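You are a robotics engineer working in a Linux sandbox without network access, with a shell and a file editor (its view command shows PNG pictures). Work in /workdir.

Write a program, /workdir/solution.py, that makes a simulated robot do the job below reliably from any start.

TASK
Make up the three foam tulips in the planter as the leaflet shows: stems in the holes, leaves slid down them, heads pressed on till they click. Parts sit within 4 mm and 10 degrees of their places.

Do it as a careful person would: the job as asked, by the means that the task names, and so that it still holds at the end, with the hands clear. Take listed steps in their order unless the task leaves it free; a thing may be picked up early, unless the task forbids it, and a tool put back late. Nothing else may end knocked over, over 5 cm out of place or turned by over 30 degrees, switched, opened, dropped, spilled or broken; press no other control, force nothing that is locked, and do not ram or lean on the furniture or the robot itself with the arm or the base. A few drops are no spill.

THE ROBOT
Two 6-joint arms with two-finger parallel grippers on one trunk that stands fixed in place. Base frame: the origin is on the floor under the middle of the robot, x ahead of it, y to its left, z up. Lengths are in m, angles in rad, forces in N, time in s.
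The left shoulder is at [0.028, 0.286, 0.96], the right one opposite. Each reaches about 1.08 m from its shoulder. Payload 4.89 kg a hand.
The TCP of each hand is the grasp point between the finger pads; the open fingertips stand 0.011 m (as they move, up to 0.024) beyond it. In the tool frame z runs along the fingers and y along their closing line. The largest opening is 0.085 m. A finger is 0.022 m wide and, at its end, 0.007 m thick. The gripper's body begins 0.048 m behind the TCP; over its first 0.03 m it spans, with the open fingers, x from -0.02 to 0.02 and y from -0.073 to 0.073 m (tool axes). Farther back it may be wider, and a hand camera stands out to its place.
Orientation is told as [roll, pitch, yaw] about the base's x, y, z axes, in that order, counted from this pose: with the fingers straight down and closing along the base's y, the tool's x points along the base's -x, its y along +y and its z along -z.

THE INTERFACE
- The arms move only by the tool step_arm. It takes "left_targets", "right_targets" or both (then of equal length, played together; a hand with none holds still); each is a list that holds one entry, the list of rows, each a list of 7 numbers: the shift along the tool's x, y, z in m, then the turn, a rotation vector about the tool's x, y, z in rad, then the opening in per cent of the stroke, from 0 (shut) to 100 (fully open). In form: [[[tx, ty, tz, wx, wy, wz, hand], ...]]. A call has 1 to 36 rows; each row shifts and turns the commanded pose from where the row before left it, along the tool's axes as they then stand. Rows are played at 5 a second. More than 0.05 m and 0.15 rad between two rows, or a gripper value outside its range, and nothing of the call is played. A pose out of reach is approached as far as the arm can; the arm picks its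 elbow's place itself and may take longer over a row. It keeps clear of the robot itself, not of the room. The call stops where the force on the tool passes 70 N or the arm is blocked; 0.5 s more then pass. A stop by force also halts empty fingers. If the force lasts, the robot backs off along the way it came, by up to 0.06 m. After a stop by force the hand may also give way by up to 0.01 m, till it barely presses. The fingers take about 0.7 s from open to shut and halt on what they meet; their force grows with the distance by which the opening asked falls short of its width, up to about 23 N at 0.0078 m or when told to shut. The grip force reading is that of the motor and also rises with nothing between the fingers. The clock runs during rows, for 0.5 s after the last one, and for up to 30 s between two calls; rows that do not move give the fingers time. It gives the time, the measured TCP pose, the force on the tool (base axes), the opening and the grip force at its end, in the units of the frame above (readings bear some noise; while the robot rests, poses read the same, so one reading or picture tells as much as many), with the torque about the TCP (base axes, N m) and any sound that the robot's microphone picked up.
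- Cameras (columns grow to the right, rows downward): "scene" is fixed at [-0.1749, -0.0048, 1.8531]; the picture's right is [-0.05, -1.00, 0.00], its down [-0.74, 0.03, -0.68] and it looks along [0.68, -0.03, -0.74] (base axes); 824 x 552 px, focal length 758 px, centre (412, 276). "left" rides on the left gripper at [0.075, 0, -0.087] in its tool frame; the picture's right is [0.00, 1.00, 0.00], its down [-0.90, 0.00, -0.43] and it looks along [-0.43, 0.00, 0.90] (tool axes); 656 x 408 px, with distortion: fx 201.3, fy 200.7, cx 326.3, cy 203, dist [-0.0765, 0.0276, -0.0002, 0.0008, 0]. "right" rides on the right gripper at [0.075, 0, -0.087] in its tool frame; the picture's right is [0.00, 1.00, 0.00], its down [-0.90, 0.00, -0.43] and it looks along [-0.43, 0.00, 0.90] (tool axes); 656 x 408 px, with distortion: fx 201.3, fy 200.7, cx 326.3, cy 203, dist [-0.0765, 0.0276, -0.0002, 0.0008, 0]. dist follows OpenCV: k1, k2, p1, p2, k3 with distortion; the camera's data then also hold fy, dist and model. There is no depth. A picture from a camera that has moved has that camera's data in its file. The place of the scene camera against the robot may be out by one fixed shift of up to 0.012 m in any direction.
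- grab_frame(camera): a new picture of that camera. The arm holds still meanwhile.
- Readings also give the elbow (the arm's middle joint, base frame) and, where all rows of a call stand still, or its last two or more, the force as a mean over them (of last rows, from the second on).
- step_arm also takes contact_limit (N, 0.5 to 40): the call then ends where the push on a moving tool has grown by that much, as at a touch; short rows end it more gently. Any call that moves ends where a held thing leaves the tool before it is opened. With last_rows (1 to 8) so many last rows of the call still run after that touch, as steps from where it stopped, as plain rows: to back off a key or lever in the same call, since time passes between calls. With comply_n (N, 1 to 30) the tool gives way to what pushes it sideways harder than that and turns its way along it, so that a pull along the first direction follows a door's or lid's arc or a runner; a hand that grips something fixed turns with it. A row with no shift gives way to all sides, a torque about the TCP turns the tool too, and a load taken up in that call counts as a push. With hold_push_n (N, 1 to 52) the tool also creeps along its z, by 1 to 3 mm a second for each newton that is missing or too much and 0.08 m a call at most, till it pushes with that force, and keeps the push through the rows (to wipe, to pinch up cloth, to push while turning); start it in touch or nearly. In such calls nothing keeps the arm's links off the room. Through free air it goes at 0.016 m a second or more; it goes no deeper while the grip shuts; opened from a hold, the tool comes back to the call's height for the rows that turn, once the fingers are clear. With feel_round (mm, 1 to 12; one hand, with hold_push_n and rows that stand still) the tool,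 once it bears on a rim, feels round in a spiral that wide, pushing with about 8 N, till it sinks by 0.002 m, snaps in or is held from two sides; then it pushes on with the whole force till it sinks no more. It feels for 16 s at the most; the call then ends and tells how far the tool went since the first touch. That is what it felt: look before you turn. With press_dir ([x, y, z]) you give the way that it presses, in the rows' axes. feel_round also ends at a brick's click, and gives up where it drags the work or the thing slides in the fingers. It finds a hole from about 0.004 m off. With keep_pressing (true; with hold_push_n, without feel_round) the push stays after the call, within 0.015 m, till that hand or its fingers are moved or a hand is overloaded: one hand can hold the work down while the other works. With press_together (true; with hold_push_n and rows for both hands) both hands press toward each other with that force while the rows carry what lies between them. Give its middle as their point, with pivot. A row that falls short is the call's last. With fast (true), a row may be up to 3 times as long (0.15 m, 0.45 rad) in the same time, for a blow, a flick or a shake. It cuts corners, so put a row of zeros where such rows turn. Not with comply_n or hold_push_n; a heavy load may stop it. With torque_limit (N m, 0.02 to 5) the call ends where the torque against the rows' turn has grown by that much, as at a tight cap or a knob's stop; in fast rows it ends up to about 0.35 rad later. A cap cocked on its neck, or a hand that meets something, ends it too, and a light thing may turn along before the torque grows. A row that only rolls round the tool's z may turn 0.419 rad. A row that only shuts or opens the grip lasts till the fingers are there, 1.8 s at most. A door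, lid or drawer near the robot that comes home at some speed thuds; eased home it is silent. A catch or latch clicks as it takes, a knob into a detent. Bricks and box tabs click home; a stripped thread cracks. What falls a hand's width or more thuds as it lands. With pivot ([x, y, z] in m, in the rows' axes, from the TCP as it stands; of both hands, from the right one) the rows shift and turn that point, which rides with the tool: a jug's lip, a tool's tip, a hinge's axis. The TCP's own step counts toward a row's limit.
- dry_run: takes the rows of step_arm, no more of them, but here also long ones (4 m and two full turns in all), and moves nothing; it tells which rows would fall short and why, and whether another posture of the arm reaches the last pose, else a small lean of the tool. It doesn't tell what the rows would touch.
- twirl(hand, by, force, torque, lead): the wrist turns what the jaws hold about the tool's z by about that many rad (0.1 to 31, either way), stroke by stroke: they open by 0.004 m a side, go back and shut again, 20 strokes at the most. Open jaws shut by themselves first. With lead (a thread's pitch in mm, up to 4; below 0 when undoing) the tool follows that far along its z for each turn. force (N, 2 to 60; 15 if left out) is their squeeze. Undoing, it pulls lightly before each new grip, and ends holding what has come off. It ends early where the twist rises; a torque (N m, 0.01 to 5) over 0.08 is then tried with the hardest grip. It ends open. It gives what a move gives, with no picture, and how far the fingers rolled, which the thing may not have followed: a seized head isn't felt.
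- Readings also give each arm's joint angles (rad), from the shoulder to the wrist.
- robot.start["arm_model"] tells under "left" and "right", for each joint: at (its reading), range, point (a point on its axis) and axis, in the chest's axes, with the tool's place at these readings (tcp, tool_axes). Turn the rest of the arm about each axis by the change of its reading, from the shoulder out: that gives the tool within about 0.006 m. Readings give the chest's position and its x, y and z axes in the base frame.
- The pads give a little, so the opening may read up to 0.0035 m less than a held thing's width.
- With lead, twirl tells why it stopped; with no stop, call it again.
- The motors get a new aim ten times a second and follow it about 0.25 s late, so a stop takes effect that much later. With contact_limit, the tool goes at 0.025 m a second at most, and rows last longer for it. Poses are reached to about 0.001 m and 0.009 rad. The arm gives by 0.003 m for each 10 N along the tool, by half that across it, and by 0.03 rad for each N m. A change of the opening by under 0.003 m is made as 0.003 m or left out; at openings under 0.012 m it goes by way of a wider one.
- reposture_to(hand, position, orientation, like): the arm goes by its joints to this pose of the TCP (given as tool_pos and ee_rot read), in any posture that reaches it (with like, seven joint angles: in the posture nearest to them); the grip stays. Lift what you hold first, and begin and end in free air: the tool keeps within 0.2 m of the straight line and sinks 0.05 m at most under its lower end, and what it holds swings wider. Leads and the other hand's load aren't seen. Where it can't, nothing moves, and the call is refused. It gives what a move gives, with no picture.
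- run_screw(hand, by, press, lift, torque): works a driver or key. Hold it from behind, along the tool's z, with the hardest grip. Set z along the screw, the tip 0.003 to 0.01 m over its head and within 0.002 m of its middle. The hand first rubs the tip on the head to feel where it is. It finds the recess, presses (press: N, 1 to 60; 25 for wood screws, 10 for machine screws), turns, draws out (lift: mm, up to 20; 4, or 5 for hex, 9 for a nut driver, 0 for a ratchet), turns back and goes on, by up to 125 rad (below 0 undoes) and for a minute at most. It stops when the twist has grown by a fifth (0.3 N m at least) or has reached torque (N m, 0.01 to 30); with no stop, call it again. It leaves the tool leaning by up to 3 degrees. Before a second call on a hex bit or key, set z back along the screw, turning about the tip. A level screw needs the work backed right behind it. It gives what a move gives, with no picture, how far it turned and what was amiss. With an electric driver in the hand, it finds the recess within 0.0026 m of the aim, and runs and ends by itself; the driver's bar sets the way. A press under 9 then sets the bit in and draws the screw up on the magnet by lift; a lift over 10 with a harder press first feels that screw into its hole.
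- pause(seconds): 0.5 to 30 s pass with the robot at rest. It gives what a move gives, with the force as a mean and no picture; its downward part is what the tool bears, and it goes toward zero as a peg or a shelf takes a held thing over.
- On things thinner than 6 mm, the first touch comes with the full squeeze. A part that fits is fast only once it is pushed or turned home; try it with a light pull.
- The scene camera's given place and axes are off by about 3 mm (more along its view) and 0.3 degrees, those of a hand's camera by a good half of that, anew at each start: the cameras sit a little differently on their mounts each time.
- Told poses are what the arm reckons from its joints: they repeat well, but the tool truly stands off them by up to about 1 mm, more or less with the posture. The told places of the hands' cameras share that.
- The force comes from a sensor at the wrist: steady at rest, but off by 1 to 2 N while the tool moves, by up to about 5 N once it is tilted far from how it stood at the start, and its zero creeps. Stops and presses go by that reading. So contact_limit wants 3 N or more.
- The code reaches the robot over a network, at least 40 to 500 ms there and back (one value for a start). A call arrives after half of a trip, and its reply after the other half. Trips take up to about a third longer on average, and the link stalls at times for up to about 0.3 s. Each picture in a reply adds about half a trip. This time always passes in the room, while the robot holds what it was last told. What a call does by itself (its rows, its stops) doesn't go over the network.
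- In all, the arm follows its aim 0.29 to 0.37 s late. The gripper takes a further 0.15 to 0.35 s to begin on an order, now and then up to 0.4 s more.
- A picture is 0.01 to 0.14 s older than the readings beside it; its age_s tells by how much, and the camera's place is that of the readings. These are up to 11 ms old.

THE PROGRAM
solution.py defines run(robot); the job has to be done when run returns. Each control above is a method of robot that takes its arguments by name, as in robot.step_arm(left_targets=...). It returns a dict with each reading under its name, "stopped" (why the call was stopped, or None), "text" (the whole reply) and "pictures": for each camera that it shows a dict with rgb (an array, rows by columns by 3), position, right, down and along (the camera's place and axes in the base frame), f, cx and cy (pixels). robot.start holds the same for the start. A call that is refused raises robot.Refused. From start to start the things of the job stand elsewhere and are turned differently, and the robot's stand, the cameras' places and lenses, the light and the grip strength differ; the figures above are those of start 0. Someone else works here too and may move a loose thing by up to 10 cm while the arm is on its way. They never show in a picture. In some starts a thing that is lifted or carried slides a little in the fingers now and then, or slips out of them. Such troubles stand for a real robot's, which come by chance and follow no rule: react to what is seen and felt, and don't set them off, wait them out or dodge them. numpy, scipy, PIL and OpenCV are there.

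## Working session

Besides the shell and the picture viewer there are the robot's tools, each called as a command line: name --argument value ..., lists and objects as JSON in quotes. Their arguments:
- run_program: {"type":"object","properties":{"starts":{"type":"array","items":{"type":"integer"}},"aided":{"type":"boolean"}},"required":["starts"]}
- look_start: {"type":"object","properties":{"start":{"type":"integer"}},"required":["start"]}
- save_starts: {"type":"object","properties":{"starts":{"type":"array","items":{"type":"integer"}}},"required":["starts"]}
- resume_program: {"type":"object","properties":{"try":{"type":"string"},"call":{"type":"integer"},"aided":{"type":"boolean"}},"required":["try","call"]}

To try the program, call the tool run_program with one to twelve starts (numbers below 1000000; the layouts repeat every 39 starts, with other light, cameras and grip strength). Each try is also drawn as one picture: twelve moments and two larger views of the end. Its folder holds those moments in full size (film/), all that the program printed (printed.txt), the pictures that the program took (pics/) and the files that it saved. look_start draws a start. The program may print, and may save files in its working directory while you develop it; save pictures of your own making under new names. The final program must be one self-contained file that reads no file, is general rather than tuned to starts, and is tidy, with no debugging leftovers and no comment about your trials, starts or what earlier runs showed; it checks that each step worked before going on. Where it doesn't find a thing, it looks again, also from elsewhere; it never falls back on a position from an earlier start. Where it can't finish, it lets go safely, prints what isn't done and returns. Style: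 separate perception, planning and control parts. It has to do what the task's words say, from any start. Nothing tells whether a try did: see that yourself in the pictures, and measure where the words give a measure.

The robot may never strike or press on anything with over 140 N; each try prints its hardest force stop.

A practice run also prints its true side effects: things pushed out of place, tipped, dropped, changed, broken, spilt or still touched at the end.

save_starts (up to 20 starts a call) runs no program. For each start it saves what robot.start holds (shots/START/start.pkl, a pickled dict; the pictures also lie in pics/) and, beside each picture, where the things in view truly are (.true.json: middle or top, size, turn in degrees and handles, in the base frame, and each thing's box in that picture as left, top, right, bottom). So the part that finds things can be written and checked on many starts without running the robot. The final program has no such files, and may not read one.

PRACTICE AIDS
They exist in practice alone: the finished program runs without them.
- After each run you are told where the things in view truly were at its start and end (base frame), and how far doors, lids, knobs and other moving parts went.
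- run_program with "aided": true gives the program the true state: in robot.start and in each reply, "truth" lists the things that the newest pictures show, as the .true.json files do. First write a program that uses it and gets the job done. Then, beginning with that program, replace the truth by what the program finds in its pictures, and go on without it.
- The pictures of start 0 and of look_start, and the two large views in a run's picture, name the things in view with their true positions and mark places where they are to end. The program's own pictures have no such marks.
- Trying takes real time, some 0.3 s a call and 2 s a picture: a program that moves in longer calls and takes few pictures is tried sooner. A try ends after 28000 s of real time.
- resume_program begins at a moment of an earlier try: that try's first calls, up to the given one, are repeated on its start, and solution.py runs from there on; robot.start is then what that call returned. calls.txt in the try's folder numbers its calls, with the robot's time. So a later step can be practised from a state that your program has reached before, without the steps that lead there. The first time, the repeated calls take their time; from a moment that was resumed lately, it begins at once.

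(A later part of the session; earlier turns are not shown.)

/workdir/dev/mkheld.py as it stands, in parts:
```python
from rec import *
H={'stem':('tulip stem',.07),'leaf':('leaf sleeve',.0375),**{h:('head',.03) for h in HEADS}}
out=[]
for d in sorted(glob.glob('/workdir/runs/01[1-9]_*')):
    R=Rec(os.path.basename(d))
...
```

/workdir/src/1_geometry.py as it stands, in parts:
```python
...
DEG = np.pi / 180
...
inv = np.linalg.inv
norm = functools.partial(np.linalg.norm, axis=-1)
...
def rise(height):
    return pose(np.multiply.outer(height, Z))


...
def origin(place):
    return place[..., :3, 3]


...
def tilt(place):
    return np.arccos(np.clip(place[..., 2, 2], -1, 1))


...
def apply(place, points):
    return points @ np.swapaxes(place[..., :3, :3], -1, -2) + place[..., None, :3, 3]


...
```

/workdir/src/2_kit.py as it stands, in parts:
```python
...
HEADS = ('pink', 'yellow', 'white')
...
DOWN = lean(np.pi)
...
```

View /workdir/view/a.png

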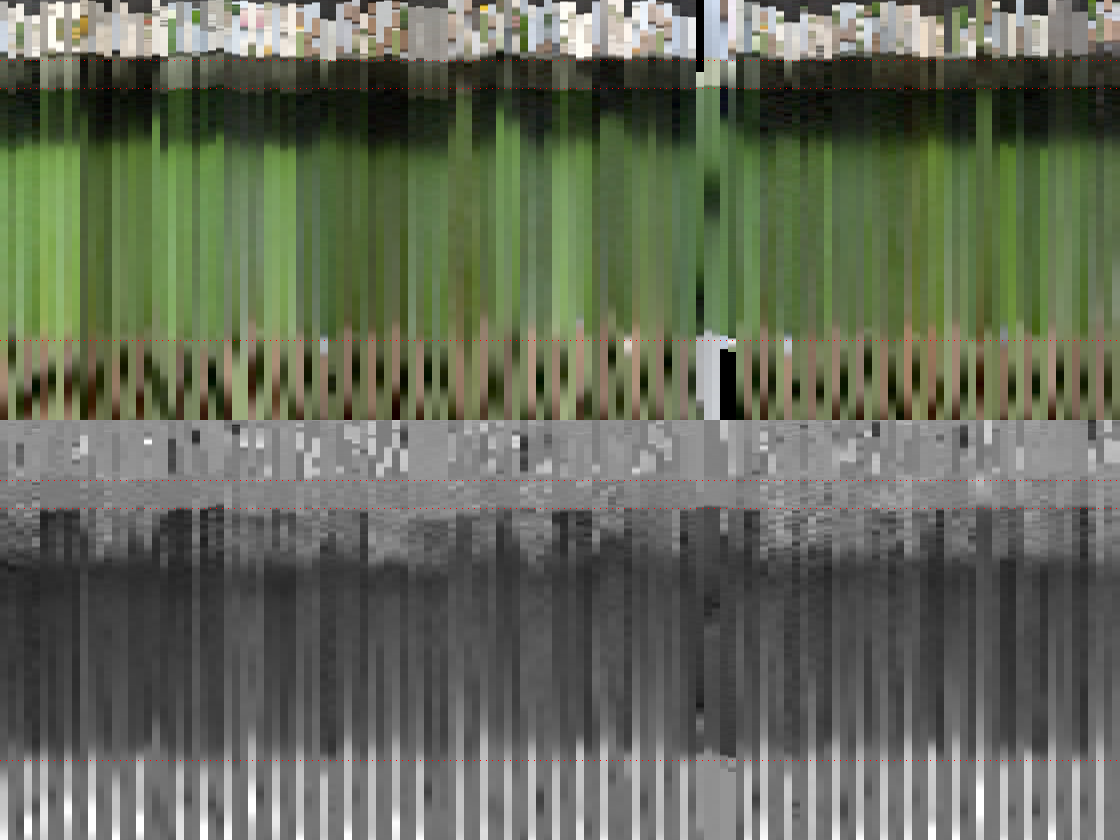

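```bash
cd /workdir; cat > dev/slides.py <<'E'
import sys; from rec import *
H={'stem':('tulip stem',.07),'leaf':('leaf sleeve',.0375),**{h:('head',.03) for h in HEADS}}
for d in sorted(glob.glob('/workdir/runs/'+sys.argv[1]+'_*')):
    R=Rec(os.path.basename(d)); last=None
    for i,p in enumerate(R.pics[:300]):
        if 'held' not in p: last=None; continue
        name=p['name']; key,h=H[name]; c=origin(p['tool']@p['prior']@rise(h))
        T=[t for t in p['truth'] if key in t['name']]
        if not T: continue
        t=min(T,key=lambda t:norm(np.subtract(t['centre'],c))); loc=apply(inv(p['tool']),np.array([t['centre']]))[0]
        ref=origin(p['prior']@rise(h)) if last is None else last
        if norm(loc-ref)>.0045 and 'slide' not in p: print(os.path.basename(d),i,name,'first' if last is None else 'later','tool',(loc-ref)*1e3,'base',p['tool'][:3,:3]@(loc-ref)*1e3,'tilt',round(tilt(p['tool']@p['prior'])/DEG),t['tilt'],'slant',round(tilt(p['tool']@DOWN)/DEG),'gap',round(p['gap']*1e3,1))
        last=loc
E
cd dev; python slides.py '01[1-4]'; grep -v '    mv' ../runs/014_start100/log.txt | grep -E 'PICK|SET|ENTER|held' | sed -n 9,60p | cut -c1-120
```

```text
011_start3 19 stem first tool [-0.22 -0.33 14.76] base [  0.05  -0.2  -14.77] tilt 1 1 slant 1 gap 5.6
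011_start4 39 leaf first tool [ 0.61  0.42 20.43] base [ -0.75  -0.43 -20.42] tilt 0 12 slant 0 gap 14.5
011_start6 19 stem first tool [-1.15 -0.7  13.37] base [  0.74  -0.74 -13.4 ] tilt 1 1 slant 1 gap 5.6
011_start6 22 stem later tool [  0.14  -0.52 -14.67] base [-0.66 -0.6  14.65] tilt 1 3 slant 2 gap 5.6
012_start0 68 pink first tool [ 26.53 -28.62  92.9 ] base [ 39.52   4.25 -92.59] tilt 1 97 slant 0 gap 30.7
012_start0 89 pink later tool [38.64  3.55 47.27] base [  2.6    2.89 -61.03] tilt 97 97 slant 40 gap 55.3
012_start0 108 pink later tool [5.44 0.14 0.83] base [-3.67  3.88 -1.31] tilt 76 88 slant 5 gap 30.5
012_start24 39 leaf later tool [-3.63 -0.02  4.6 ] base [ 5.35  2.37 -0.29] tilt 0 11 slant 49 gap 14.3
012_start3 46 pink first tool [ 8.95 -2.39 75.93] base [  7.02  -5.64 -75.96] tilt 97 97 slant 0 gap 34.5
012_start6 51 leaf later tool [3.87 1.55 1.98] base [ 1.07  2.75 -3.54] tilt 0 1 slant 28 gap 18.4
013_start14 33 leaf first tool [ 0.7  -0.69 12.16] base [  0.92  -0.11 -12.17] tilt 0 10 slant 0 gap 15.9
013_start14 94 yellow later tool [ -9.91  -0.54 131.04] base [  -4.67    7.78 -131.1 ] tilt 99 97 slant 0 gap 21.9
013_start14 105 yellow first tool [-67.74 -22.45 102.19] base [  36.15   39.29 -112.63] tilt 99 97 slant 33 gap 20.8
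013_start20 59 leaf first tool [26.64  0.2  70.22] base [ -1.12  -0.34 -75.09] tilt 0 0 slant 20 gap 51.1
013_start21 60 leaf first tool [-5.84 -1.96  4.98] base [-7.9   0.51  0.02] tilt 1 1 slant 41 gap 52.6
013_start21 61 leaf later tool [119.85  42.26 183.09] base [ -36.57    6.22 -219.76] tilt 9 87 slant 36 gap 51.1
013_start39 47 leaf later tool [-195.65  103.38  222.73] base [-113.28  237.25 -171.63] tilt 3 0 slant 13 gap 12.8
013_start9 93 yellow later tool [-49.78  11.7   59.05] base [-43.71  25.97 -59.3 ] tilt 0 0 slant 1 gap 18.1
014_start100 24 stem later tool [115.4    9.5  188.87] base [ -12.22   -0.32 -221.2 ] tilt 0 0 slant 30 gap 0.0
014_start100 79 stem first tool [-21.7   -0.46 111.46] base [   0.15   -3.55 -113.5 ] tilt 89 90 slant 9 gap 0.0
014_start100 117 leaf first tool [-1.07 -0.47 -6.35] base [1.17 0.06 6.35] tilt 0 1 slant 0 gap 16.0
014_start101 13 stem first tool [0.33 0.2  6.27] base [-0.42  0.22 -6.26] tilt 1 1 slant 1 gap 5.6
014_start101 23 stem first tool [ 0.67  0.56 21.25] base [ -0.95   1.   -21.22] tilt 1 2 slant 1 gap 5.6
014_start78 45 leaf later tool [-0.26  0.61 -7.  ] base [0.18 0.63 7.  ] tilt 0 1 slant 1 gap 16.0
014_start78 88 yellow later tool [-35.09  -1.09 290.72] base [  54.42   20.69 -286.98] tilt 49 1 slant 5 gap 21.8
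014_start88 46 pink first tool [-2.12 -0.02  3.98] base [ 4.3  -0.41 -1.3 ] tilt 1 1 slant 45 gap 25.2
014_start89 39 leaf later tool [ 0.23  0.2  -7.  ] base [-0.16  0.03  7.01] tilt 0 1 slant 1 gap 15.9
014_start94 13 stem first tool [ 0.15 -0.28 23.63] base [ -0.08   0.35 -23.63] tilt 2 0 slant 1 gap 5.6
 55 p20   held 0.67 None 6.10 <stem e[-0.7 0.5 -1.1] t0.2/1.0> d [-0.7 0.4 0.0]
 57 p20   ENTER 0.00 10.93
 62 p21 PICK <stem e[-0.4 -0.7 -1.1] t0.8/2.0> 1.57 slant 30.00 w 6.00
 70 p23   held 0.72 None 6.10 <stem e[0.3 1.6 -1.3] t0.3/1.0> d [0.2 -0.2 0.0]
 71 p23 SETBACK a move was stopped in row 12 (right hand): the held thing left the tool
 73 p24   held 0.05 None 0.00 <stem e[12.9 1.4 219.9] t1.0/0.0> d [1.6 -1.2 0.0]
 73 p24 SETBACK the stem part is not in the hand
 93 p33 PICK <stem e[-0.2 0.1 -1.0] t89.7/90.0> 10.70 slant 89.74 w 4.24
105 p35   held 0.85 None 5.40 <stem e[-0.6 -0.3 -1.5] t89.3/90.0> d [0.1 -0.5 -0.0]
108 p35 SET DOWN <stem e[-153.4 333.7 -76.2] t89.3/1.0> -0.00
129 p44 PICK <stem e[-1.5 -0.8 -0.7] t90.0/90.0> 3.95 slant 89.99 w 5.53
138 p46   held 0.91 None 5.40 <stem e[-1.7 -1.0 -1.3] t88.5/90.0> d [-0.7 -0.1 -1.6]
141 p46 SET DOWN <stem e[0.1 -0.0 -76.8] t88.3/90.0> -0.00
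162 p55 PICK <stem e[-1.8 -1.7 -0.8] t90.1/90.0> 4.11 slant 90.12 w 4.74
171 p57   held 0.88 None 5.40 <stem e[-1.7 -0.8 -0.8] t89.3/89.0> d [-1.2 -0.1 -0.1]
174 p57 SET DOWN <stem e[-2.2 -0.6 -76.7] t89.5/89.0> -0.00
195 p66 PICK <stem e[-1.2 -1.3 -0.9] t90.0/90.0> 3.75 slant 90.00 w 5.54
204 p68   held 0.90 None 5.40 <stem e[-1.7 -0.5 -1.0] t90.0/91.0> d [-0.7 -0.1 -0.3]
207 p68 SET DOWN <stem e[-0.9 -0.9 -77.0] t89.8/91.0> -0.00
228 p77 PICK <stem e[-1.9 -1.4 -1.1] t89.5/90.0> 6.66 slant 80.00 w 6.00
237 p78 SETBACK a move was stopped in row 4 (right hand): the held thing left the tool
239 p79   held 0.12 None 0.00 <stem e[-0.7 3.5 113.4] t89.0/90.0> d [-1.2 -0.1 -0.1]
239 p79 SETBACK the stem part is not in the hand
259 p88 PICK <stem e[-1.2 -0.9 -0.8] t90.0/90.0> 4.13 slant 89.96 w 4.74
268 p90   held 0.87 None 5.40 <stem e[-1.5 -0.7 -0.7] t89.0/90.0> d [-0.8 -0.1 -1.2]
271 p90 SET DOWN <stem e[0.3 4.9 -75.9] t88.9/90.0> -0.00
292 p99 PICK <stem e[-1.6 -1.6 -0.8] t90.0/90.0> 3.74 slant 90.00 w 5.54
301 p101   held 0.91 None 5.40 <stem e[-1.3 -0.8 -0.7] t89.8/91.0> d [-0.7 -0.1 -0.7]
304 p101 SET DOWN <stem e[-0.5 -1.6 -76.0] t89.6/91.0> -0.00
325 p110 PICK <stem e[-1.1 -1.4 -0.8] t89.8/90.0> 6.66 slant 80.00 w 6.00
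335 p112   held 0.82 None 5.40 <stem e[0.1 -1.7 -1.3] t90.3/90.0> d [0.7 0.0 0.1]
338 p113   held 0.88 None 5.40 <stem e[-0.2 1.2 2.2] t0.4/0.0> d [0.5 -1.3 0.0]
340 p114   held 0.86 None 5.40 <stem e[-0.0 1.1 1.9] t0.5/0.0> d [-0.7 -0.2 -0.0]
345 p114   ENTER 0.00 10.74
350 p115 PICK <leaf e[-1.1 -0.6 -0.1] t0.1/0.0 y-0.2> 0.10 slant 0.00 w 19.00
359 p117   held 0.77 None 16.00 <leaf e[0.2 0.5 -4.8] t1.7/1.0 y2.2> d [2.2 1.2 1.6]
361 p118   held 0.73 None 15.60 <leaf e[1.6 1.3 -7.5] t1.4/1.0 y3.0> d [1.5 0.0 0.9]
363 p119   held 0.68 None 15.60 <leaf e[2.7 1.9 -7.7] t1.2/1.0 y3.7> d [0.0 -0.0 0.0]
365 p119   ENTER 0.00 7.33
369 p120   held 0.71 None 15.60 <leaf e[2.8 2.1 -7.3] t0.9/1.0 y3.7> d [0.5 0.6 0.5]
373 p120   ENTER 0.00 7.38
377 p121   held 0.72 None 15.60 <leaf e[2.5 2.4 -7.2] t0.6/1.0 y2.3> d [-0.1 0.2 -0.0]
380 p121   ENTER 0.00 7.14
384 p122   held 0.72 None 15.60 <leaf e[2.4 1.9 -7.6] t0.5/0.0 y2.3> d [0.3 -0.3 0.1]
386 p122   ENTER 2.50 9.86
390 p123 PICK <leaf e[-1.6 -0.2 -0.3] t0.2/0.0 y-0.8> 1.92 slant 30.00 w 19.00
401 p125   held 0.90 None 18.40 <leaf e[-2.4 -0.8 -0.6] t2.1/0.0 y-3.7> d [0.4 -0.1 0.6]
403 p126   held 0.90 None 18.40 <leaf e[-0.9 -1.1 -0.5] t0.7/2.0 y-3.3> d [-0.3 0.2 -0.2]
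405 p127   held 0.88 None 18.40 <leaf e[-1.3 -0.5 -0.3] t0.6/2.0 y-2.9> d [-0.1 -0.2 -0.2]
410 p127   ENTER 0.00 11.76
414 p128 PICK <leaf e[-0.7 -0.5 -0.1] t0.1/0.0 y0.5> 3.06 slant 0.10 w 62.20
423 p130   held 0.92 None 63.60 <leaf e[-1.1 0.2 -0.4] t0.1/0.0 y0.3> d [0.4 -0.1 0.1]
```

```bash
cd /workdir; grep -v '    mv' runs/014_start96/log.txt | grep -E 'PINCH|measure ..leaf|ENTER|TOUCH|END' | sed -n 4,70p | cut -c1-140; echo; sed -n '/^\(288\|289\|29[0-2]\) /p' runs/014_start78/log.txt | cut -c1-150; echo; grep -E ' p(4[3-5]) ' runs/014_start78/log.txt | cut -c1-130
```

```text
 99 p30   ENTER 0.00 11.29
103 p31   measure ('leaf', 0) 0.84 [1.0] <leaf e[0.6 1.5 0.7] t0.4/0.0 y0.5> off 0.64 -8.24
118 p35   ENTER 0.00 11.09
122 p36   measure ('leaf', 1) 0.78 [1.0] <leaf e[-0.2 0.7 2.3] t0.6/0.0 y0.9> off 1.29 6.24
176 p51   ENTER 0.00 4.67
181 p52   ENTER 0.00 4.52
186 p53   ENTER 0.00 4.82
191 p54   ENTER 2.50 10.73
195 p55   measure ('leaf', 2) 0.76 [1.0] <leaf e[-0.4 1.5 0.7] t0.5/0.0 y0.5> off 0.97 3.94
202 p58   measure ('leaf', 0) 0.86 [1.0 1.0 1.0] <leaf e[0.5 1.6 0.9] t0.3/0.0 y0.2> off 0.87 -8.40
202 p58   measure ('leaf', 1) 0.81 [1.0 1.0 1.0] <leaf e[-0.4 0.8 0.9] t0.9/0.0 y-0.3> off 1.12 5.09
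202 p58   measure ('leaf', 2) 0.86 [1.0 1.0 1.0] <leaf e[-0.1 1.2 1.0] t0.5/0.0 y-0.8> off 1.14 2.57
202 p58 PINCH ('leaf', 0) 0.26
208 p58 PINCH ('leaf', 1) 14.29
220 p61   measure ('leaf', 0) 0.86 [1.0 1.0 1.0] <leaf e[-0.5 1.6 0.8] t0.3/0.0 y-0.1> off 0.97 -6.66
220 p61   measure ('leaf', 1) 0.80 [1.0 1.0 1.0] <leaf e[-0.4 0.9 0.8] t1.0/0.0 y-0.3> off 1.14 5.10
220 p61   measure ('leaf', 2) 0.85 [1.0 1.0 1.0] <leaf e[-0.1 1.2 1.0] t0.4/0.0 y-0.5> off 1.13 2.94
220 p61 PINCH ('leaf', 0) 0.26
226 p61 PINCH ('leaf', 1) 15.86
238 p64   measure ('leaf', 0) 0.86 [1.0 1.0 1.0] <leaf e[-0.3 1.8 1.1] t0.2/0.0 y0.0> off 1.08 -6.58
238 p64   measure ('leaf', 1) 0.81 [1.0 1.0 1.0] <leaf e[-0.3 0.9 0.9] t1.0/0.0 y-0.0> off 1.17 4.39
238 p64   measure ('leaf', 2) 0.83 [1.0 1.0 1.0] <leaf e[-0.1 1.3 1.3] t0.5/0.0 y-0.8> off 1.09 2.59
238 p64 PINCH ('leaf', 0) 0.22
250 p67   measure ('leaf', 0) 0.85 [1.0 1.0 1.0] <leaf e[-0.3 1.7 1.0] t0.1/0.0 y0.1> off 1.08 -6.52
250 p67   measure ('leaf', 1) 0.79 [1.0 1.0 1.0] <leaf e[-0.4 0.8 0.6] t1.1/0.0 y-0.0> off 1.19 4.40
250 p67   measure ('leaf', 2) 0.83 [1.0 1.0 1.0] <leaf e[-0.0 1.1 1.1] t0.5/0.0 y-0.5> off 1.15 2.88
250 p67 PINCH ('leaf', 0) 0.05
263 p70   measure ('leaf', 0) 0.84 [1.0 1.0 1.0] <leaf e[-0.2 1.8 1.1] t0.0/0.0 y0.1> off 1.16 -6.50
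263 p70   measure ('leaf', 1) 0.81 [1.0 1.0 1.0] <leaf e[-0.4 0.7 0.6] t1.1/0.0 y0.2> off 1.17 4.62
263 p70   measure ('leaf', 2) 0.84 [1.0 1.0 1.0] <leaf e[-0.0 1.1 1.4] t0.5/0.0 y-0.6> off 1.18 2.84
263 p70 PINCH ('leaf', 0) 0.04
278 p73   measure ('leaf', 0) 0.85 [1.0 1.0 1.0] <leaf e[-0.3 1.8 0.5] t0.1/0.0 y-0.7> off 1.33 -6.27
278 p73   measure ('leaf', 1) 0.81 [1.0 1.0 1.0] <leaf e[-0.3 0.7 0.4] t1.1/0.0 y0.0> off 1.31 4.42
278 p73   measure ('leaf', 2) 0.83 [1.0 1.0 1.0] <leaf e[0.1 1.1 0.9] t0.5/0.0 y-0.3> off 1.29 3.10
295 p77   ENTER 0.00 10.70
304 p79   TOUCH [0.1 -0.7 1.3] drag [-2.4 -1.3 -0.0]
323 p83   ENTER 0.00 10.66
333 p85   TOUCH [0.3 -0.5 1.9] drag [-1.9 -2.9 0.0]
356 p89   ENTER 0.00 10.04
365 p91   TOUCH [0.2 0.4 1.7] drag [-2.2 -8.3 0.2]
375 p94   measure ('leaf', 0) 0.79 [1.0 1.0] <leaf e[0.6 2.0 0.9] t0.2/0.0 y0.3> off 1.22 -6.31
375 p94   measure ('leaf', 1) 0.60 [0.9 1.0] <leaf e[0.6 1.0 -0.0] t0.7/0.0 y-1.2> off 1.43 3.21
375 p94   measure ('leaf', 2) 0.58 [1.0 1.0] <leaf e[1.0 1.3 0.8] t0.6/0.0 y-0.4> off 1.29 3.03
375 p94 PINCH ('leaf', 0) 30.13
387 p95   TOUCH [-0.5 -0.1 1.3] drag [1.7 3.7 0.5]
397 p98   measure ('leaf', 0) 0.78 [1.0 1.0] <leaf e[0.5 1.2 0.3] t0.1/0.0 y0.3> off 1.60 -4.28
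397 p98   measure ('leaf', 1) 0.76 [1.0 0.9] <leaf e[0.2 0.7 0.2] t0.4/0.0 y0.0> off 1.16 4.45
397 p98   measure ('leaf', 2) 0.74 [1.0 1.0] <leaf e[0.9 1.4 0.5] t0.5/0.0 y-0.5> off 1.26 2.90
402 p99   TOUCH [-0.1 0.4 1.2] drag [2.7 1.6 0.8]
411 p102   measure ('leaf', 0) 0.79 [1.0 1.0] <leaf e[0.4 1.1 0.4] t0.1/0.0 y0.4> off 1.44 -4.16
411 p102   measure ('leaf', 1) 0.72 [1.0 1.0] <leaf e[0.3 0.6 -0.2] t0.6/0.0 y0.3> off 1.52 4.72
411 p102   measure ('leaf', 2) 0.72 [1.0 1.0] <leaf e[0.9 1.2 0.2] t0.7/0.0 y-0.6> off 1.42 2.77
411 p102 END stem 0 <stem e[-0.1 0.1 0.7] t0.0/1.0> 0.29 -0.00 True
411 p102 END stem 2 <stem e[-1.2 1.1 0.7] t0.0/0.0> 0.77 -0.00 True
411 p102 END stem 1 <stem e[-0.2 1.1 0.7] t0.0/0.0> 2.38 -0.04 True
411 p102 END leaf 0 <leaf e[-0.1 0.1 1.2] t0.0/0.0 y4.6> 1.44 -4.16 True
411 p102 END leaf 1 <leaf e[-0.2 1.1 1.2] t0.0/0.0 y-4.4> 1.52 4.72 True
411 p102 END leaf 2 <leaf e[-0.2 1.1 1.2] t0.0/0.0 y-3.4> 1.42 2.77 True
411 p102 END pink 0 <pink e[1.9 -0.9 0.7] t0.0/1.0> 2.41 -0.00 True
411 p102 END white 2 <white e[-1.2 1.1 0.7] t0.0/0.0> 0.77 0.00 True
411 p102 END yellow 1 <yellow e[0.8 1.1 0.7] t0.0/0.0> 1.10 0.00 True

288 p79     mv 10 8 e [0.0 0.2 -0.1] 0.26 F [0.2 -0.2 0.6] gap 25.00 11.20 t 677.00  
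289 p79     mv 4  e [0.0 0.2 0.3] 0.40 F [0.3 -0.3 0.8] gap 25.00 11.40 t 678.70  
290 p80   held 0.77 None 25.00 <yellow e[0.9 -1.4 -1.6] t99.5/97.0> d [3.2 -0.8 0.4]
291 p80     mv 31  e [1.1 -0.6 0.6] 0.20 F [0.2 1.1 1.1] gap 25.00 10.70 t 686.90  
292 p81   held 0.84 None 25.00 <yellow e[1.6 -1.7 -0.9] t0.9/5.0> d [-0.3 -0.6 -2.0]
292 p81   planter 0.20 [0.0 -0.4 0.0] -0.25
292 p81 SETBACK the planter is no longer where it was

140 p43   refit 0.77 0.97 <leaf e[-0.3 -1.5 -0.5] t0.3/0.0 y0.5>
141 p43     mv 2  e [0.5 -0.4 0.3] 0.26 F [0.3 0.2 0.4] gap 31.70 0.00 t 322.70  
142 p43     mv 15 5 e [0.5 -0.7 0.1] 0.27 F [0.6 0.3 0.6] gap 31.70 0.10 t 326.60  
143 p43     mv 2  e [0.2 0.4 -0.8] 0.27 F [0.3 0.5 0.4] gap 31.70 0.10 t 327.90  
144 p43     mv 2  e [-0.0 0.1 0.4] 0.32 F [0.4 0.3 0.3] gap 31.70 0.00 t 329.20  
145 p43     mv 5  e [0.0 0.0 0.0] 0.06 F [0.2 0.3 0.3] gap 18.20 14.70 t 332.20  
146 p43     mv 10 8 e [0.3 0.4 0.3] 0.27 F [0.4 0.0 -0.1] gap 18.20 15.20 t 335.10  
147 p43     mv 4  e [-0.2 -0.9 0.0] 0.33 F [0.6 0.2 0.5] gap 18.20 14.90 t 336.80  
148 p44   held 0.82 None 18.20 <leaf e[-0.7 -0.8 -0.8] t0.6/0.0 y1.1> d [-0.3 -0.1 0.1]
149 p44     mv 26  e [0.7 0.6 0.0] 0.14 F [0.0 0.0 0.0] gap 16.00 10.00 t 343.90  
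150 p45   held 0.61 None 16.00 <leaf e[1.0 -0.6 -6.0] t3.4/1.0 y-1.2> d [3.8 -1.3 1.9]
150 p45   planter 0.88 [-0.6 0.1 -0.0] -0.11
150 p45   stem 0.64 <stem e[0.0 -2.0 -0.4] t0.8/0.0>
151 p45     mv 8 6 e [-0.3 0.5 -0.2] 0.43 F [0.8 0.0 0.6] gap 16.00 9.60 t 347.20  
```

```bash
cd /workdir; grep -h '   planter ' runs/01[2-4]*/log.txt | awk '{print $4}' | sort -n | awk '{a[NR]=$1} END{for(i=1;i<=30;i++) printf "%s ",a[i]; print "... n",NR,"p5",a[int(NR*.05)],"p50",a[int(NR/2)]}'; grep -h ENTER runs/014*/log.txt | awk '{print $4, ($5>7?"ok":"no")}' | sort | uniq -c; for s in 88 96; do grep -v '    mv' runs/014_start$s/log.txt | grep -B9 -A1 -E 'ENTER 0.00 (-|[0-6]\.)' | head -14 | cut -c1-130; done; grep -h HOME runs/014*/log.txt | awk '$4<22{printf "%s %s, ", $4,$5}'; grep -h PRESS runs/014*/log.txt | awk '{print $4,$NF}' | sort | uniq -c
```

```text
0.00 0.00 0.20 0.48 0.50 0.51 0.57 0.57 0.60 0.63 0.64 0.66 0.67 0.67 0.69 0.70 0.72 0.72 0.72 0.74 0.74 0.74 0.74 0.74 0.75 0.76 0.76 0.76 0.76 0.76 ... n 799 p5 0.78 p50 0.86
     13 -2.50 no
     13 -5.00 no
     44 0.00 no
    102 0.00 ok
     13 2.50 no
      2 2.50 ok
     13 5.00 no
147 p44 PICK <pink e[-0.9 -2.0 1.5] t0.0/0.0> 2.31 slant 45.00 w 34.50
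150 p45   refit 0.78 1.00 <pink e[-3.3 1.5 1.3] t0.8/0.0>
156 p46   held 0.65 None 25.20 <pink e[-4.3 0.5 1.0] t0.3/1.0> d [-0.1 0.4 -0.3]
158 p47   held 0.65 None 25.20 <pink e[-3.1 3.1 1.4] t0.6/2.0> d [0.5 0.9 0.1]
158 p47   planter 0.70 [0.4 -0.3 -0.0] -0.37
158 p47   stem 0.76 <stem e[-1.3 1.7 -0.1] t0.3/1.0>
160 p48   held 0.64 None 32.70 <pink e[-2.5 3.6 0.5] t0.9/2.0> d [0.4 0.9 -0.3]
160 p48   planter 0.67 [1.3 0.0 -0.0] 0.02
160 p48   stem 0.84 <stem e[-1.3 1.7 -0.2] t0.3/1.0>
163 p48   ENTER 0.00 -0.58
166 p49   held 0.63 None 33.90 <pink e[-3.0 2.9 0.8] t0.8/2.0> d [0.3 0.2 0.4]
166 p49   planter 0.57 [0.2 0.1 -0.0] 0.31
166 p49   stem 0.82 <stem e[-0.3 1.7 -0.2] t0.3/1.0>
168 p49   ENTER 0.00 -0.88
156 p47 PICK <leaf e[0.8 1.4 -0.2] t0.1/0.0 y-0.2> 1.57 slant 15.00 w 19.00
160 p48   refit 0.90 1.00 <leaf e[0.8 2.3 -0.0] t0.5/0.0 y-0.3>
169 p49   held 0.79 None 17.50 <leaf e[-0.2 2.9 -0.4] t0.6/1.0 y-2.5> d [-0.4 0.0 -0.0]
172 p50   held 0.69 None 17.50 <leaf e[0.2 -3.0 -4.1] t0.8/1.0 y-3.3> d [-0.0 0.3 -3.3]
172 p50   planter 0.91 [0.4 0.5 -0.0] 0.02
172 p50   stem 0.80 <stem e[0.2 1.3 0.7] t0.4/0.0>
174 p51   held 0.69 None 17.50 <leaf e[-0.7 -3.4 -4.0] t0.3/1.0 y-3.3> d [0.1 -0.0 0.0]
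174 p51   planter 0.91 [0.5 0.5 -0.0] 0.02
174 p51   stem 0.85 <stem e[0.4 1.3 0.7] t0.3/0.0>
176 p51   ENTER 0.00 4.67
179 p52   held 0.68 None 17.50 <leaf e[-0.3 -4.2 -4.2] t0.6/1.0 y-3.2> d [0.2 -0.2 0.1]
179 p52   planter 0.91 [0.6 0.0 -0.0] 0.02
179 p52   stem 0.86 <stem e[0.6 1.2 0.7] t0.2/0.0>
181 p52   ENTER 0.00 4.52
7.77 True, 7.39 True, 7.23 True, 14.55 True, 14.53 True, 13.46 True, 13.92 True, 15.29 True, 14.85 True, 11.82 True, 13.38 True, 13.77 True, 13.11 True, 14.36 True, 13.17 True, 14.46 True, 14.03 True, 13.46 True, 14.21 True, 14.03 True, 14.76 True, 14.22 True, 14.24 True, 13.60 True, 14.25 True, 12.34 True, 15.04 True, 14.86 True, 14.72 True, 14.05 True, 14.45 True, 14.40 True, 13.71 True, 13.86 True, 14.05 True, 13.43 True,      33 26 1
```

```bash
cd /workdir; wc -l src/*; ls dev; ls runs | tail -20; cat dev/build.sh; cat src/1_geometry.py src/2_kit.py
```

```text
  186 src/1_geometry.py
   91 src/2_kit.py
  595 src/3_perception.py
  416 src/4_planning.py
  114 src/5_control.py
  521 src/6_job.py
 1923 total
base.py
build.sh
cal7.npy
cam.py
col.py
ed.py
edit1.py
edit2.py
edit3.py
grips.py
held.pkl
heldres.pkl
kin.py
lib.py
mkheld.py
moves.py
rec.py
sheet.py
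shim.py
slides.py
summ.sh
t1.py
t10.py
t11.py
t12.py
t13.py
t14.py
t15.py
t16.py
t17.py
t18.py
t19.py
t2.py
t20.py
t21.py
t22.py
t23.py
t24.py
t25.py
t26.py
t27.py
t28.py
t29.py
t3.py
t30.py
t31.py
t32.py
t4.py
t5.py
t6.py
t7.py
t8.py
t9.py
truth.py
012_start3
012_start6
013_start14
013_start20
013_start21
013_start29
013_start39
013_start9
014_start100
014_start101
014_start78
014_start88
014_start89
014_start90
014_start91
014_start93
014_start94
014_start95
014_start96
014_start97
#!/bin/bash
# build.sh final | build.sh [slide drop moved]
cd /workdir
if [ "$1" = final ]; then cat src/[0-9]_*.py | grep -v '#DEBUG' > solution.py
else cat src/[0-9]_*.py dev/shim.py | sed "s/^FAULTS = .*/FAULTS = dict(slide=${1:-0}, drop=${2:-0}, moved=${3:-0})/" > solution.py; fi
python -c "import ast;ast.parse(open('solution.py').read())" && wc -l solution.py
"""Make up three foam tulips in their planter, as the leaflet shows.

The parts of this file, in order: geometry, the kit and the hand, perception,
planning, control, and the job that ties them together. Poses are 4x4 matrices
in the base frame and may be stacked; lengths are in m and angles in rad.
"""
import functools
import itertools
import operator
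from dataclasses import dataclass

import cv2
import numpy as np
from scipy.optimize import least_squares
from scipy.spatial import ConvexHull, cKDTree
from scipy.spatial.transform import Rotation

# =============================================================================
# Geometry
# =============================================================================

MM = 0.001
DEG = np.pi / 180
X, Y, Z = np.eye(3)
inv = np.linalg.inv
norm = functools.partial(np.linalg.norm, axis=-1)
first = operator.itemgetter(0)


def pose(position=(0, 0, 0), turn=(0, 0, 0)):
    """The pose with this position and rotation vector."""
    position, turn = np.broadcast_arrays(np.asarray(position, float), np.asarray(turn, float))
    stack = position.shape[:-1]
    out = np.zeros(stack + (4, 4))
    out[..., :3, :3] = Rotation.from_rotvec(turn.reshape(-1, 3).copy()).as_matrix().reshape(stack + (3, 3))
    out[..., :3, 3] = position
    out[..., 3, 3] = 1
    return out


def rise(height):
    return pose(np.multiply.outer(height, Z))


def spin(angle):
    return pose(turn=np.multiply.outer(angle, Z))


def lean(angle):
    return pose(turn=np.multiply.outer(angle, Y))


def origin(place):
    return place[..., :3, 3]


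def axis(place):
    return place[..., :3, 2]


def heading(place):
    return np.arctan2(place[..., 1, 0], place[..., 0, 0])


def tilt(place):
    return np.arccos(np.clip(place[..., 2, 2], -1, 1))


def turn_of(place):
    """The rotation vector of a pose."""
    vectors = Rotation.from_matrix(place[..., :3, :3].reshape(-1, 3, 3)).as_rotvec()
    return vectors.reshape(place.shape[:-2] + (3,))


def at(position, place):
    """A pose turned like `place` that stands at `position`."""
    return pose(position - origin(place)) @ place


def apply(place, points):
    return points @ np.swapaxes(place[..., :3, :3], -1, -2) + place[..., None, :3, 3]


def wrap(angle, period=2 * np.pi):
    return (angle + period / 2) % period - period / 2


def ramp(value, low, high):
    """0 at `low`, rising evenly to 1 at `high`."""
    return np.clip((value - low) / (high - low), 0, 1)


def between(start, end, count):
    """`count` poses on the straight way from `start` to `end`, the last one being `end`."""
    share = np.arange(1, count + 1)[:, None] / count
    step = inv(start) @ end
    return start @ pose(share * origin(step), share * turn_of(step))


def paced(path, step, turn, eased=False):
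    """Poses along a path, its first left out, at most `step` and `turn` apart. Eased, they crowd at both ends."""
    moves = inv(path[:-1]) @ path[1:]
    times = np.append(0, np.cumsum(np.maximum(norm(origin(moves)) / step, norm(turn_of(moves)) / turn) + 1e-9))
    marks = np.linspace(0, 1, int(times[-1] * (1.5 if eased else 1)) + 2)[1:]
    marks = times[-1] * (marks ** 2 * (3 - 2 * marks) if eased else marks)
    index = np.searchsorted(times, marks).clip(1, len(moves)) - 1
    share = ((marks - times[index]) / np.diff(times)[index])[:, None]
    return path[index] @ pose(share * origin(moves[index]), share * turn_of(moves[index]))


class Shape:
    """A rigid body made of convex pieces, each given as (colour, corner points in mm)."""

    def __init__(self, pieces, spacing=5 * MM):
        self.colours = np.array([colour for colour, _ in pieces])
        self.corners = [np.asarray(corners, float) * MM for _, corners in pieces]
        self.hulls = [ConvexHull(corners) for corners in self.corners]
        faces = [np.unique(hull.equations.round(5), axis=0) for hull in self.hulls]
        self.faces = np.vstack(faces)
        self.first_face = np.cumsum([0] + [len(f) for f in faces[:-1]])
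        self.spacing = spacing
        every = np.vstack(self.corners)
        self.middle = (every.min(0) + every.max(0)) / 2
        self.radius = norm(every - self.middle).max()

    def cloud(self):
        """Points spread over the surface."""
        points = []
        for hull in self.hulls:
            for triangle in hull.points[hull.simplices]:
                steps = int(1.5 * norm(triangle - np.roll(triangle, 1, 0)).max() / self.spacing) + 1
                i, j = np.triu_indices(steps + 1)
                points.append(np.column_stack([i, j - i, steps - j]) / steps @ triangle)
        points = np.vstack(points)
        points = points[np.argsort(-norm(points - self.middle))]
        return points[np.unique(np.round(points / self.spacing), axis=0, return_index=True)[1]]

    def distance(self, points):
        """How far points lie outside the body at least (negative inside)."""
        heights = self.faces[:, :3] @ points.T + self.faces[:, 3:]
        return np.min([part.max(0) for part in np.split(heights, self.first_face[1:])], axis=0)

    def hits(self, start, rays):
        """At what multiple of each ray it enters each piece (inf where it misses)."""
        slope = rays @ self.faces[:, :3].T
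        crossing = -(self.faces[:, :3] @ start + self.faces[:, 3]) / np.where(slope == 0, 1e-12, slope)
        enter = np.maximum.reduceat(np.where(slope < 0, crossing, 0), self.first_face, axis=1)
        leave = np.minimum.reduceat(np.where(slope < 0, np.inf, crossing), self.first_face, axis=1)
        return np.where(enter < leave, enter, np.inf)


def box(xs, ys, zs):
    return np.array(list(itertools.product(xs, ys, zs)), float)


def lathe(profile, centre=(0, 0), sides=16):
    """The corners of a round body with the profile [(radius, height), ...]."""
    angles = np.arange(sides) * 2 * np.pi / sides
    return np.array([(centre[0] + r * np.cos(a), centre[1] + r * np.sin(a), z) for r, z in profile for a in angles])


def rounded_box(length, width, corner, zs):
    return np.vstack([lathe([(corner, z) for z in zs], (sx * (length / 2 - corner), sy * (width / 2 - corner)))
                      for sx in (-1, 1) for sy in (-1, 1)])


def prism(outline_yz, half_width):
    return np.array([(x, y, z) for x in (-half_width, half_width) for y, z in outline_yz], float)


@dataclass(eq=False)
class Thing:
    name: str
    shape: Shape
    place: np.ndarray

    @property
    def middle(self):
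        return apply(self.place, self.shape.middle[None])[0]

    @property
    def cloud(self):
        return apply(self.place, self.shape.cloud)


# =============================================================================
# The kit and the hand. A thing's frame stands at the middle of its foot, z up.
# =============================================================================

TABLE_TOP = 0.72
TABLE_SIZE = (0.94, 0.44)
RACK_HEIGHT = 32 * MM
SOIL_HEIGHT = 56 * MM
HOLE_SPACING = 50 * MM
HOLE_DEPTHS = (48 * MM, 28 * MM, 48 * MM)
STEM_LENGTH = 140 * MM
HEAD_HEIGHT = 59 * MM
HEAD_SOCKET = 14 * MM

BLADE = np.array([  # rows of one edge, the midrib and the other edge, from the root to the tip
    [(7.4, 0.5, 12.6), (8.0, 0, 12.6), (7.2, -0.5, 12.6)],
    [(6.5, 5.4, 22.2), (8.8, 0, 21.8), (5.7, -5.0, 22.3)],
    [(6.9, 8.0, 32.0), (10.6, 0, 31.1), (6.6, -7.8, 32.1)],
    [(8.4, 9.4, 42.0), (13.3, 0, 40.3), (9.1, -9.6, 41.7)],
    [(11.3, 9.7, 52.1), (17.0, 0, 49.6), (13.3, -10.4, 51.2)],
    [(14.8, 9.1, 60.0), (20.5, 0, 57.0), (17.6, -10.2, 58.5)],
    [(19.5, 7.5, 67.5), (24.7, 0, 64.4), (22.6, -8.9, 65.6)],
    [(24.2, 5.2, 72.6), (28.2, 0, 69.9), (26.8, -6.5, 70.8)],
    [(30.5, 0.4, 74.7), (31.1, 0, 74.3), (30.7, -0.5, 74.6)]])
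BLOOM = [(6.5, 13), (10.1, 15.5), (14.7, 20.5), (17.1, 27), (17.3, 35), (16.5, 44), (14, 53), (11, 58.5)]

PARTS = {
    'stem': Shape([('green', lathe([(2.4, 0), (3, 1), (3, 126)])),
                   ('pale', lathe([(3, 126), (3, 135.5), (2.3, 138.5), (0.9, 140)]))], 4 * MM),
    'leaf': Shape([('green', lathe([(6.9, 0), (6.9, 25.5)]))]
                  + [('green', BLADE[i:i + 2].reshape(-1, 3) * (side, side, 1))
                     for side in (1, -1) for i in range(len(BLADE) - 1)], 4 * MM),
    **{colour: Shape([('green', lathe([(6.2, 0), (6.2, 14)])), (colour, lathe(BLOOM))])
       for colour in ('pink', 'yellow', 'white')}}
HEADS = ('pink', 'yellow', 'white')


def squashed(shape, direction, width):
    """A soft shape as it looks when it is squeezed to `width` along a direction."""
    give = max(0, 1 - width / np.ptp(np.vstack(shape.corners) @ direction))
    return Shape([(colour, (corners - give * np.outer((corners - shape.middle) @ direction, direction)) / MM)
                  for colour, corners in zip(shape.colours, shape.corners)])


TABLE = Shape([('table', box((-470, 470), (-220, 220), (-20, 0)))])
PLANTER = Shape([('cream', rounded_box(164, 74, 6, (0, 58)))], 7 * MM)
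SOIL = Shape([('soil', rounded_box(155, 65, 4, (56.5, 57)))])
RACK = Shape([('wood', box((-84, 84), (-28, 28), (0, 32)))], 7 * MM)
BOARD = Shape([('wood', box((-84, 84), (-35, 35), (0, 10)))]
              + [('wood', box((x - 3, x + 3), (-3, 3), (10, 26))) for x in (-56, 0, 56)], 7 * MM)
LEAFLET = Shape([('cream', prism([(0, 0), (153, 265), (193, 0)], 210))], 12 * MM)

# What the leaflet shows. The planter's x runs from left to right as seen from its printed side,
# its holes are counted that way, and turns are counted from it.
STEPS = [(name, hole) for name in ('stem', 'leaf') for hole in (0, 2, 1)] + [('pink', 0), ('white', 2), ('yellow', 1)]
LEAF_TURN = 64 * DEG

STROKE = 85 * MM
PAD_LENGTH = 37.5 * MM
DOWN = lean(np.pi)


def fingertip(gap):
    """How far the fingertips stand beyond the TCP at this opening."""
    swing = np.arcsin(gap / (2 * 57.5 * MM) - np.sin(5.7 * DEG))
    return 11 * MM + 57.5 * MM * (np.cos(swing) - np.cos(39.8 * DEG))


def gripper(gap):
    """The hand's shape in the tool frame at this opening."""
    return _gripper(round(gap / MM))


@functools.cache
def _gripper(gap):
    inner, tip = gap / 2, fingertip(gap * MM) / MM
    finger = [prism([(inner, tip), (inner + 7, tip), (inner + 9, tip - 38), (inner, tip - 38)], 11),
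              prism([(inner + 7, tip - 17), (inner + 13, tip - 22), (inner + 32, tip - 48), (inner + 30, tip - 56),
                     (inner + 4, tip - 50), (inner + 4, tip - 38)], 13.5),
              prism([(inner + 4, tip - 41), (inner + 12, tip - 37), (inner + 20, tip - 44), (21, -81), (7, -75)], 19.5),
              prism([(inner + 32, tip - 47), (inner + 19, tip - 52), (30, -88), (62 + inner * 0.27, -63 - inner * 0.4),
                     (58, -58 - inner * 0.8)], 13.5)]
    body = [prism([(-13, -70), (13, -70), (38, -80), (38, -100), (-38, -100), (-38, -80)], 30),
            prism([(-14, -50), (14, -50), (20, -75), (-20, -75)], 18),
            lathe([(44, -100), (44, -250)], sides=8),
            box((-64, -30), (-24, 24), (-145, -88))]
    camera = [box((40, 80), (-8, 8), (-128, -102)), box((62, 102), (-15, 15), (-120, -82))]
    return Shape([('hand', piece * (1, side, 1)) for piece in finger for side in (1, -1)]
                 + [('hand', piece) for piece in body + camera], 12 * MM)
```

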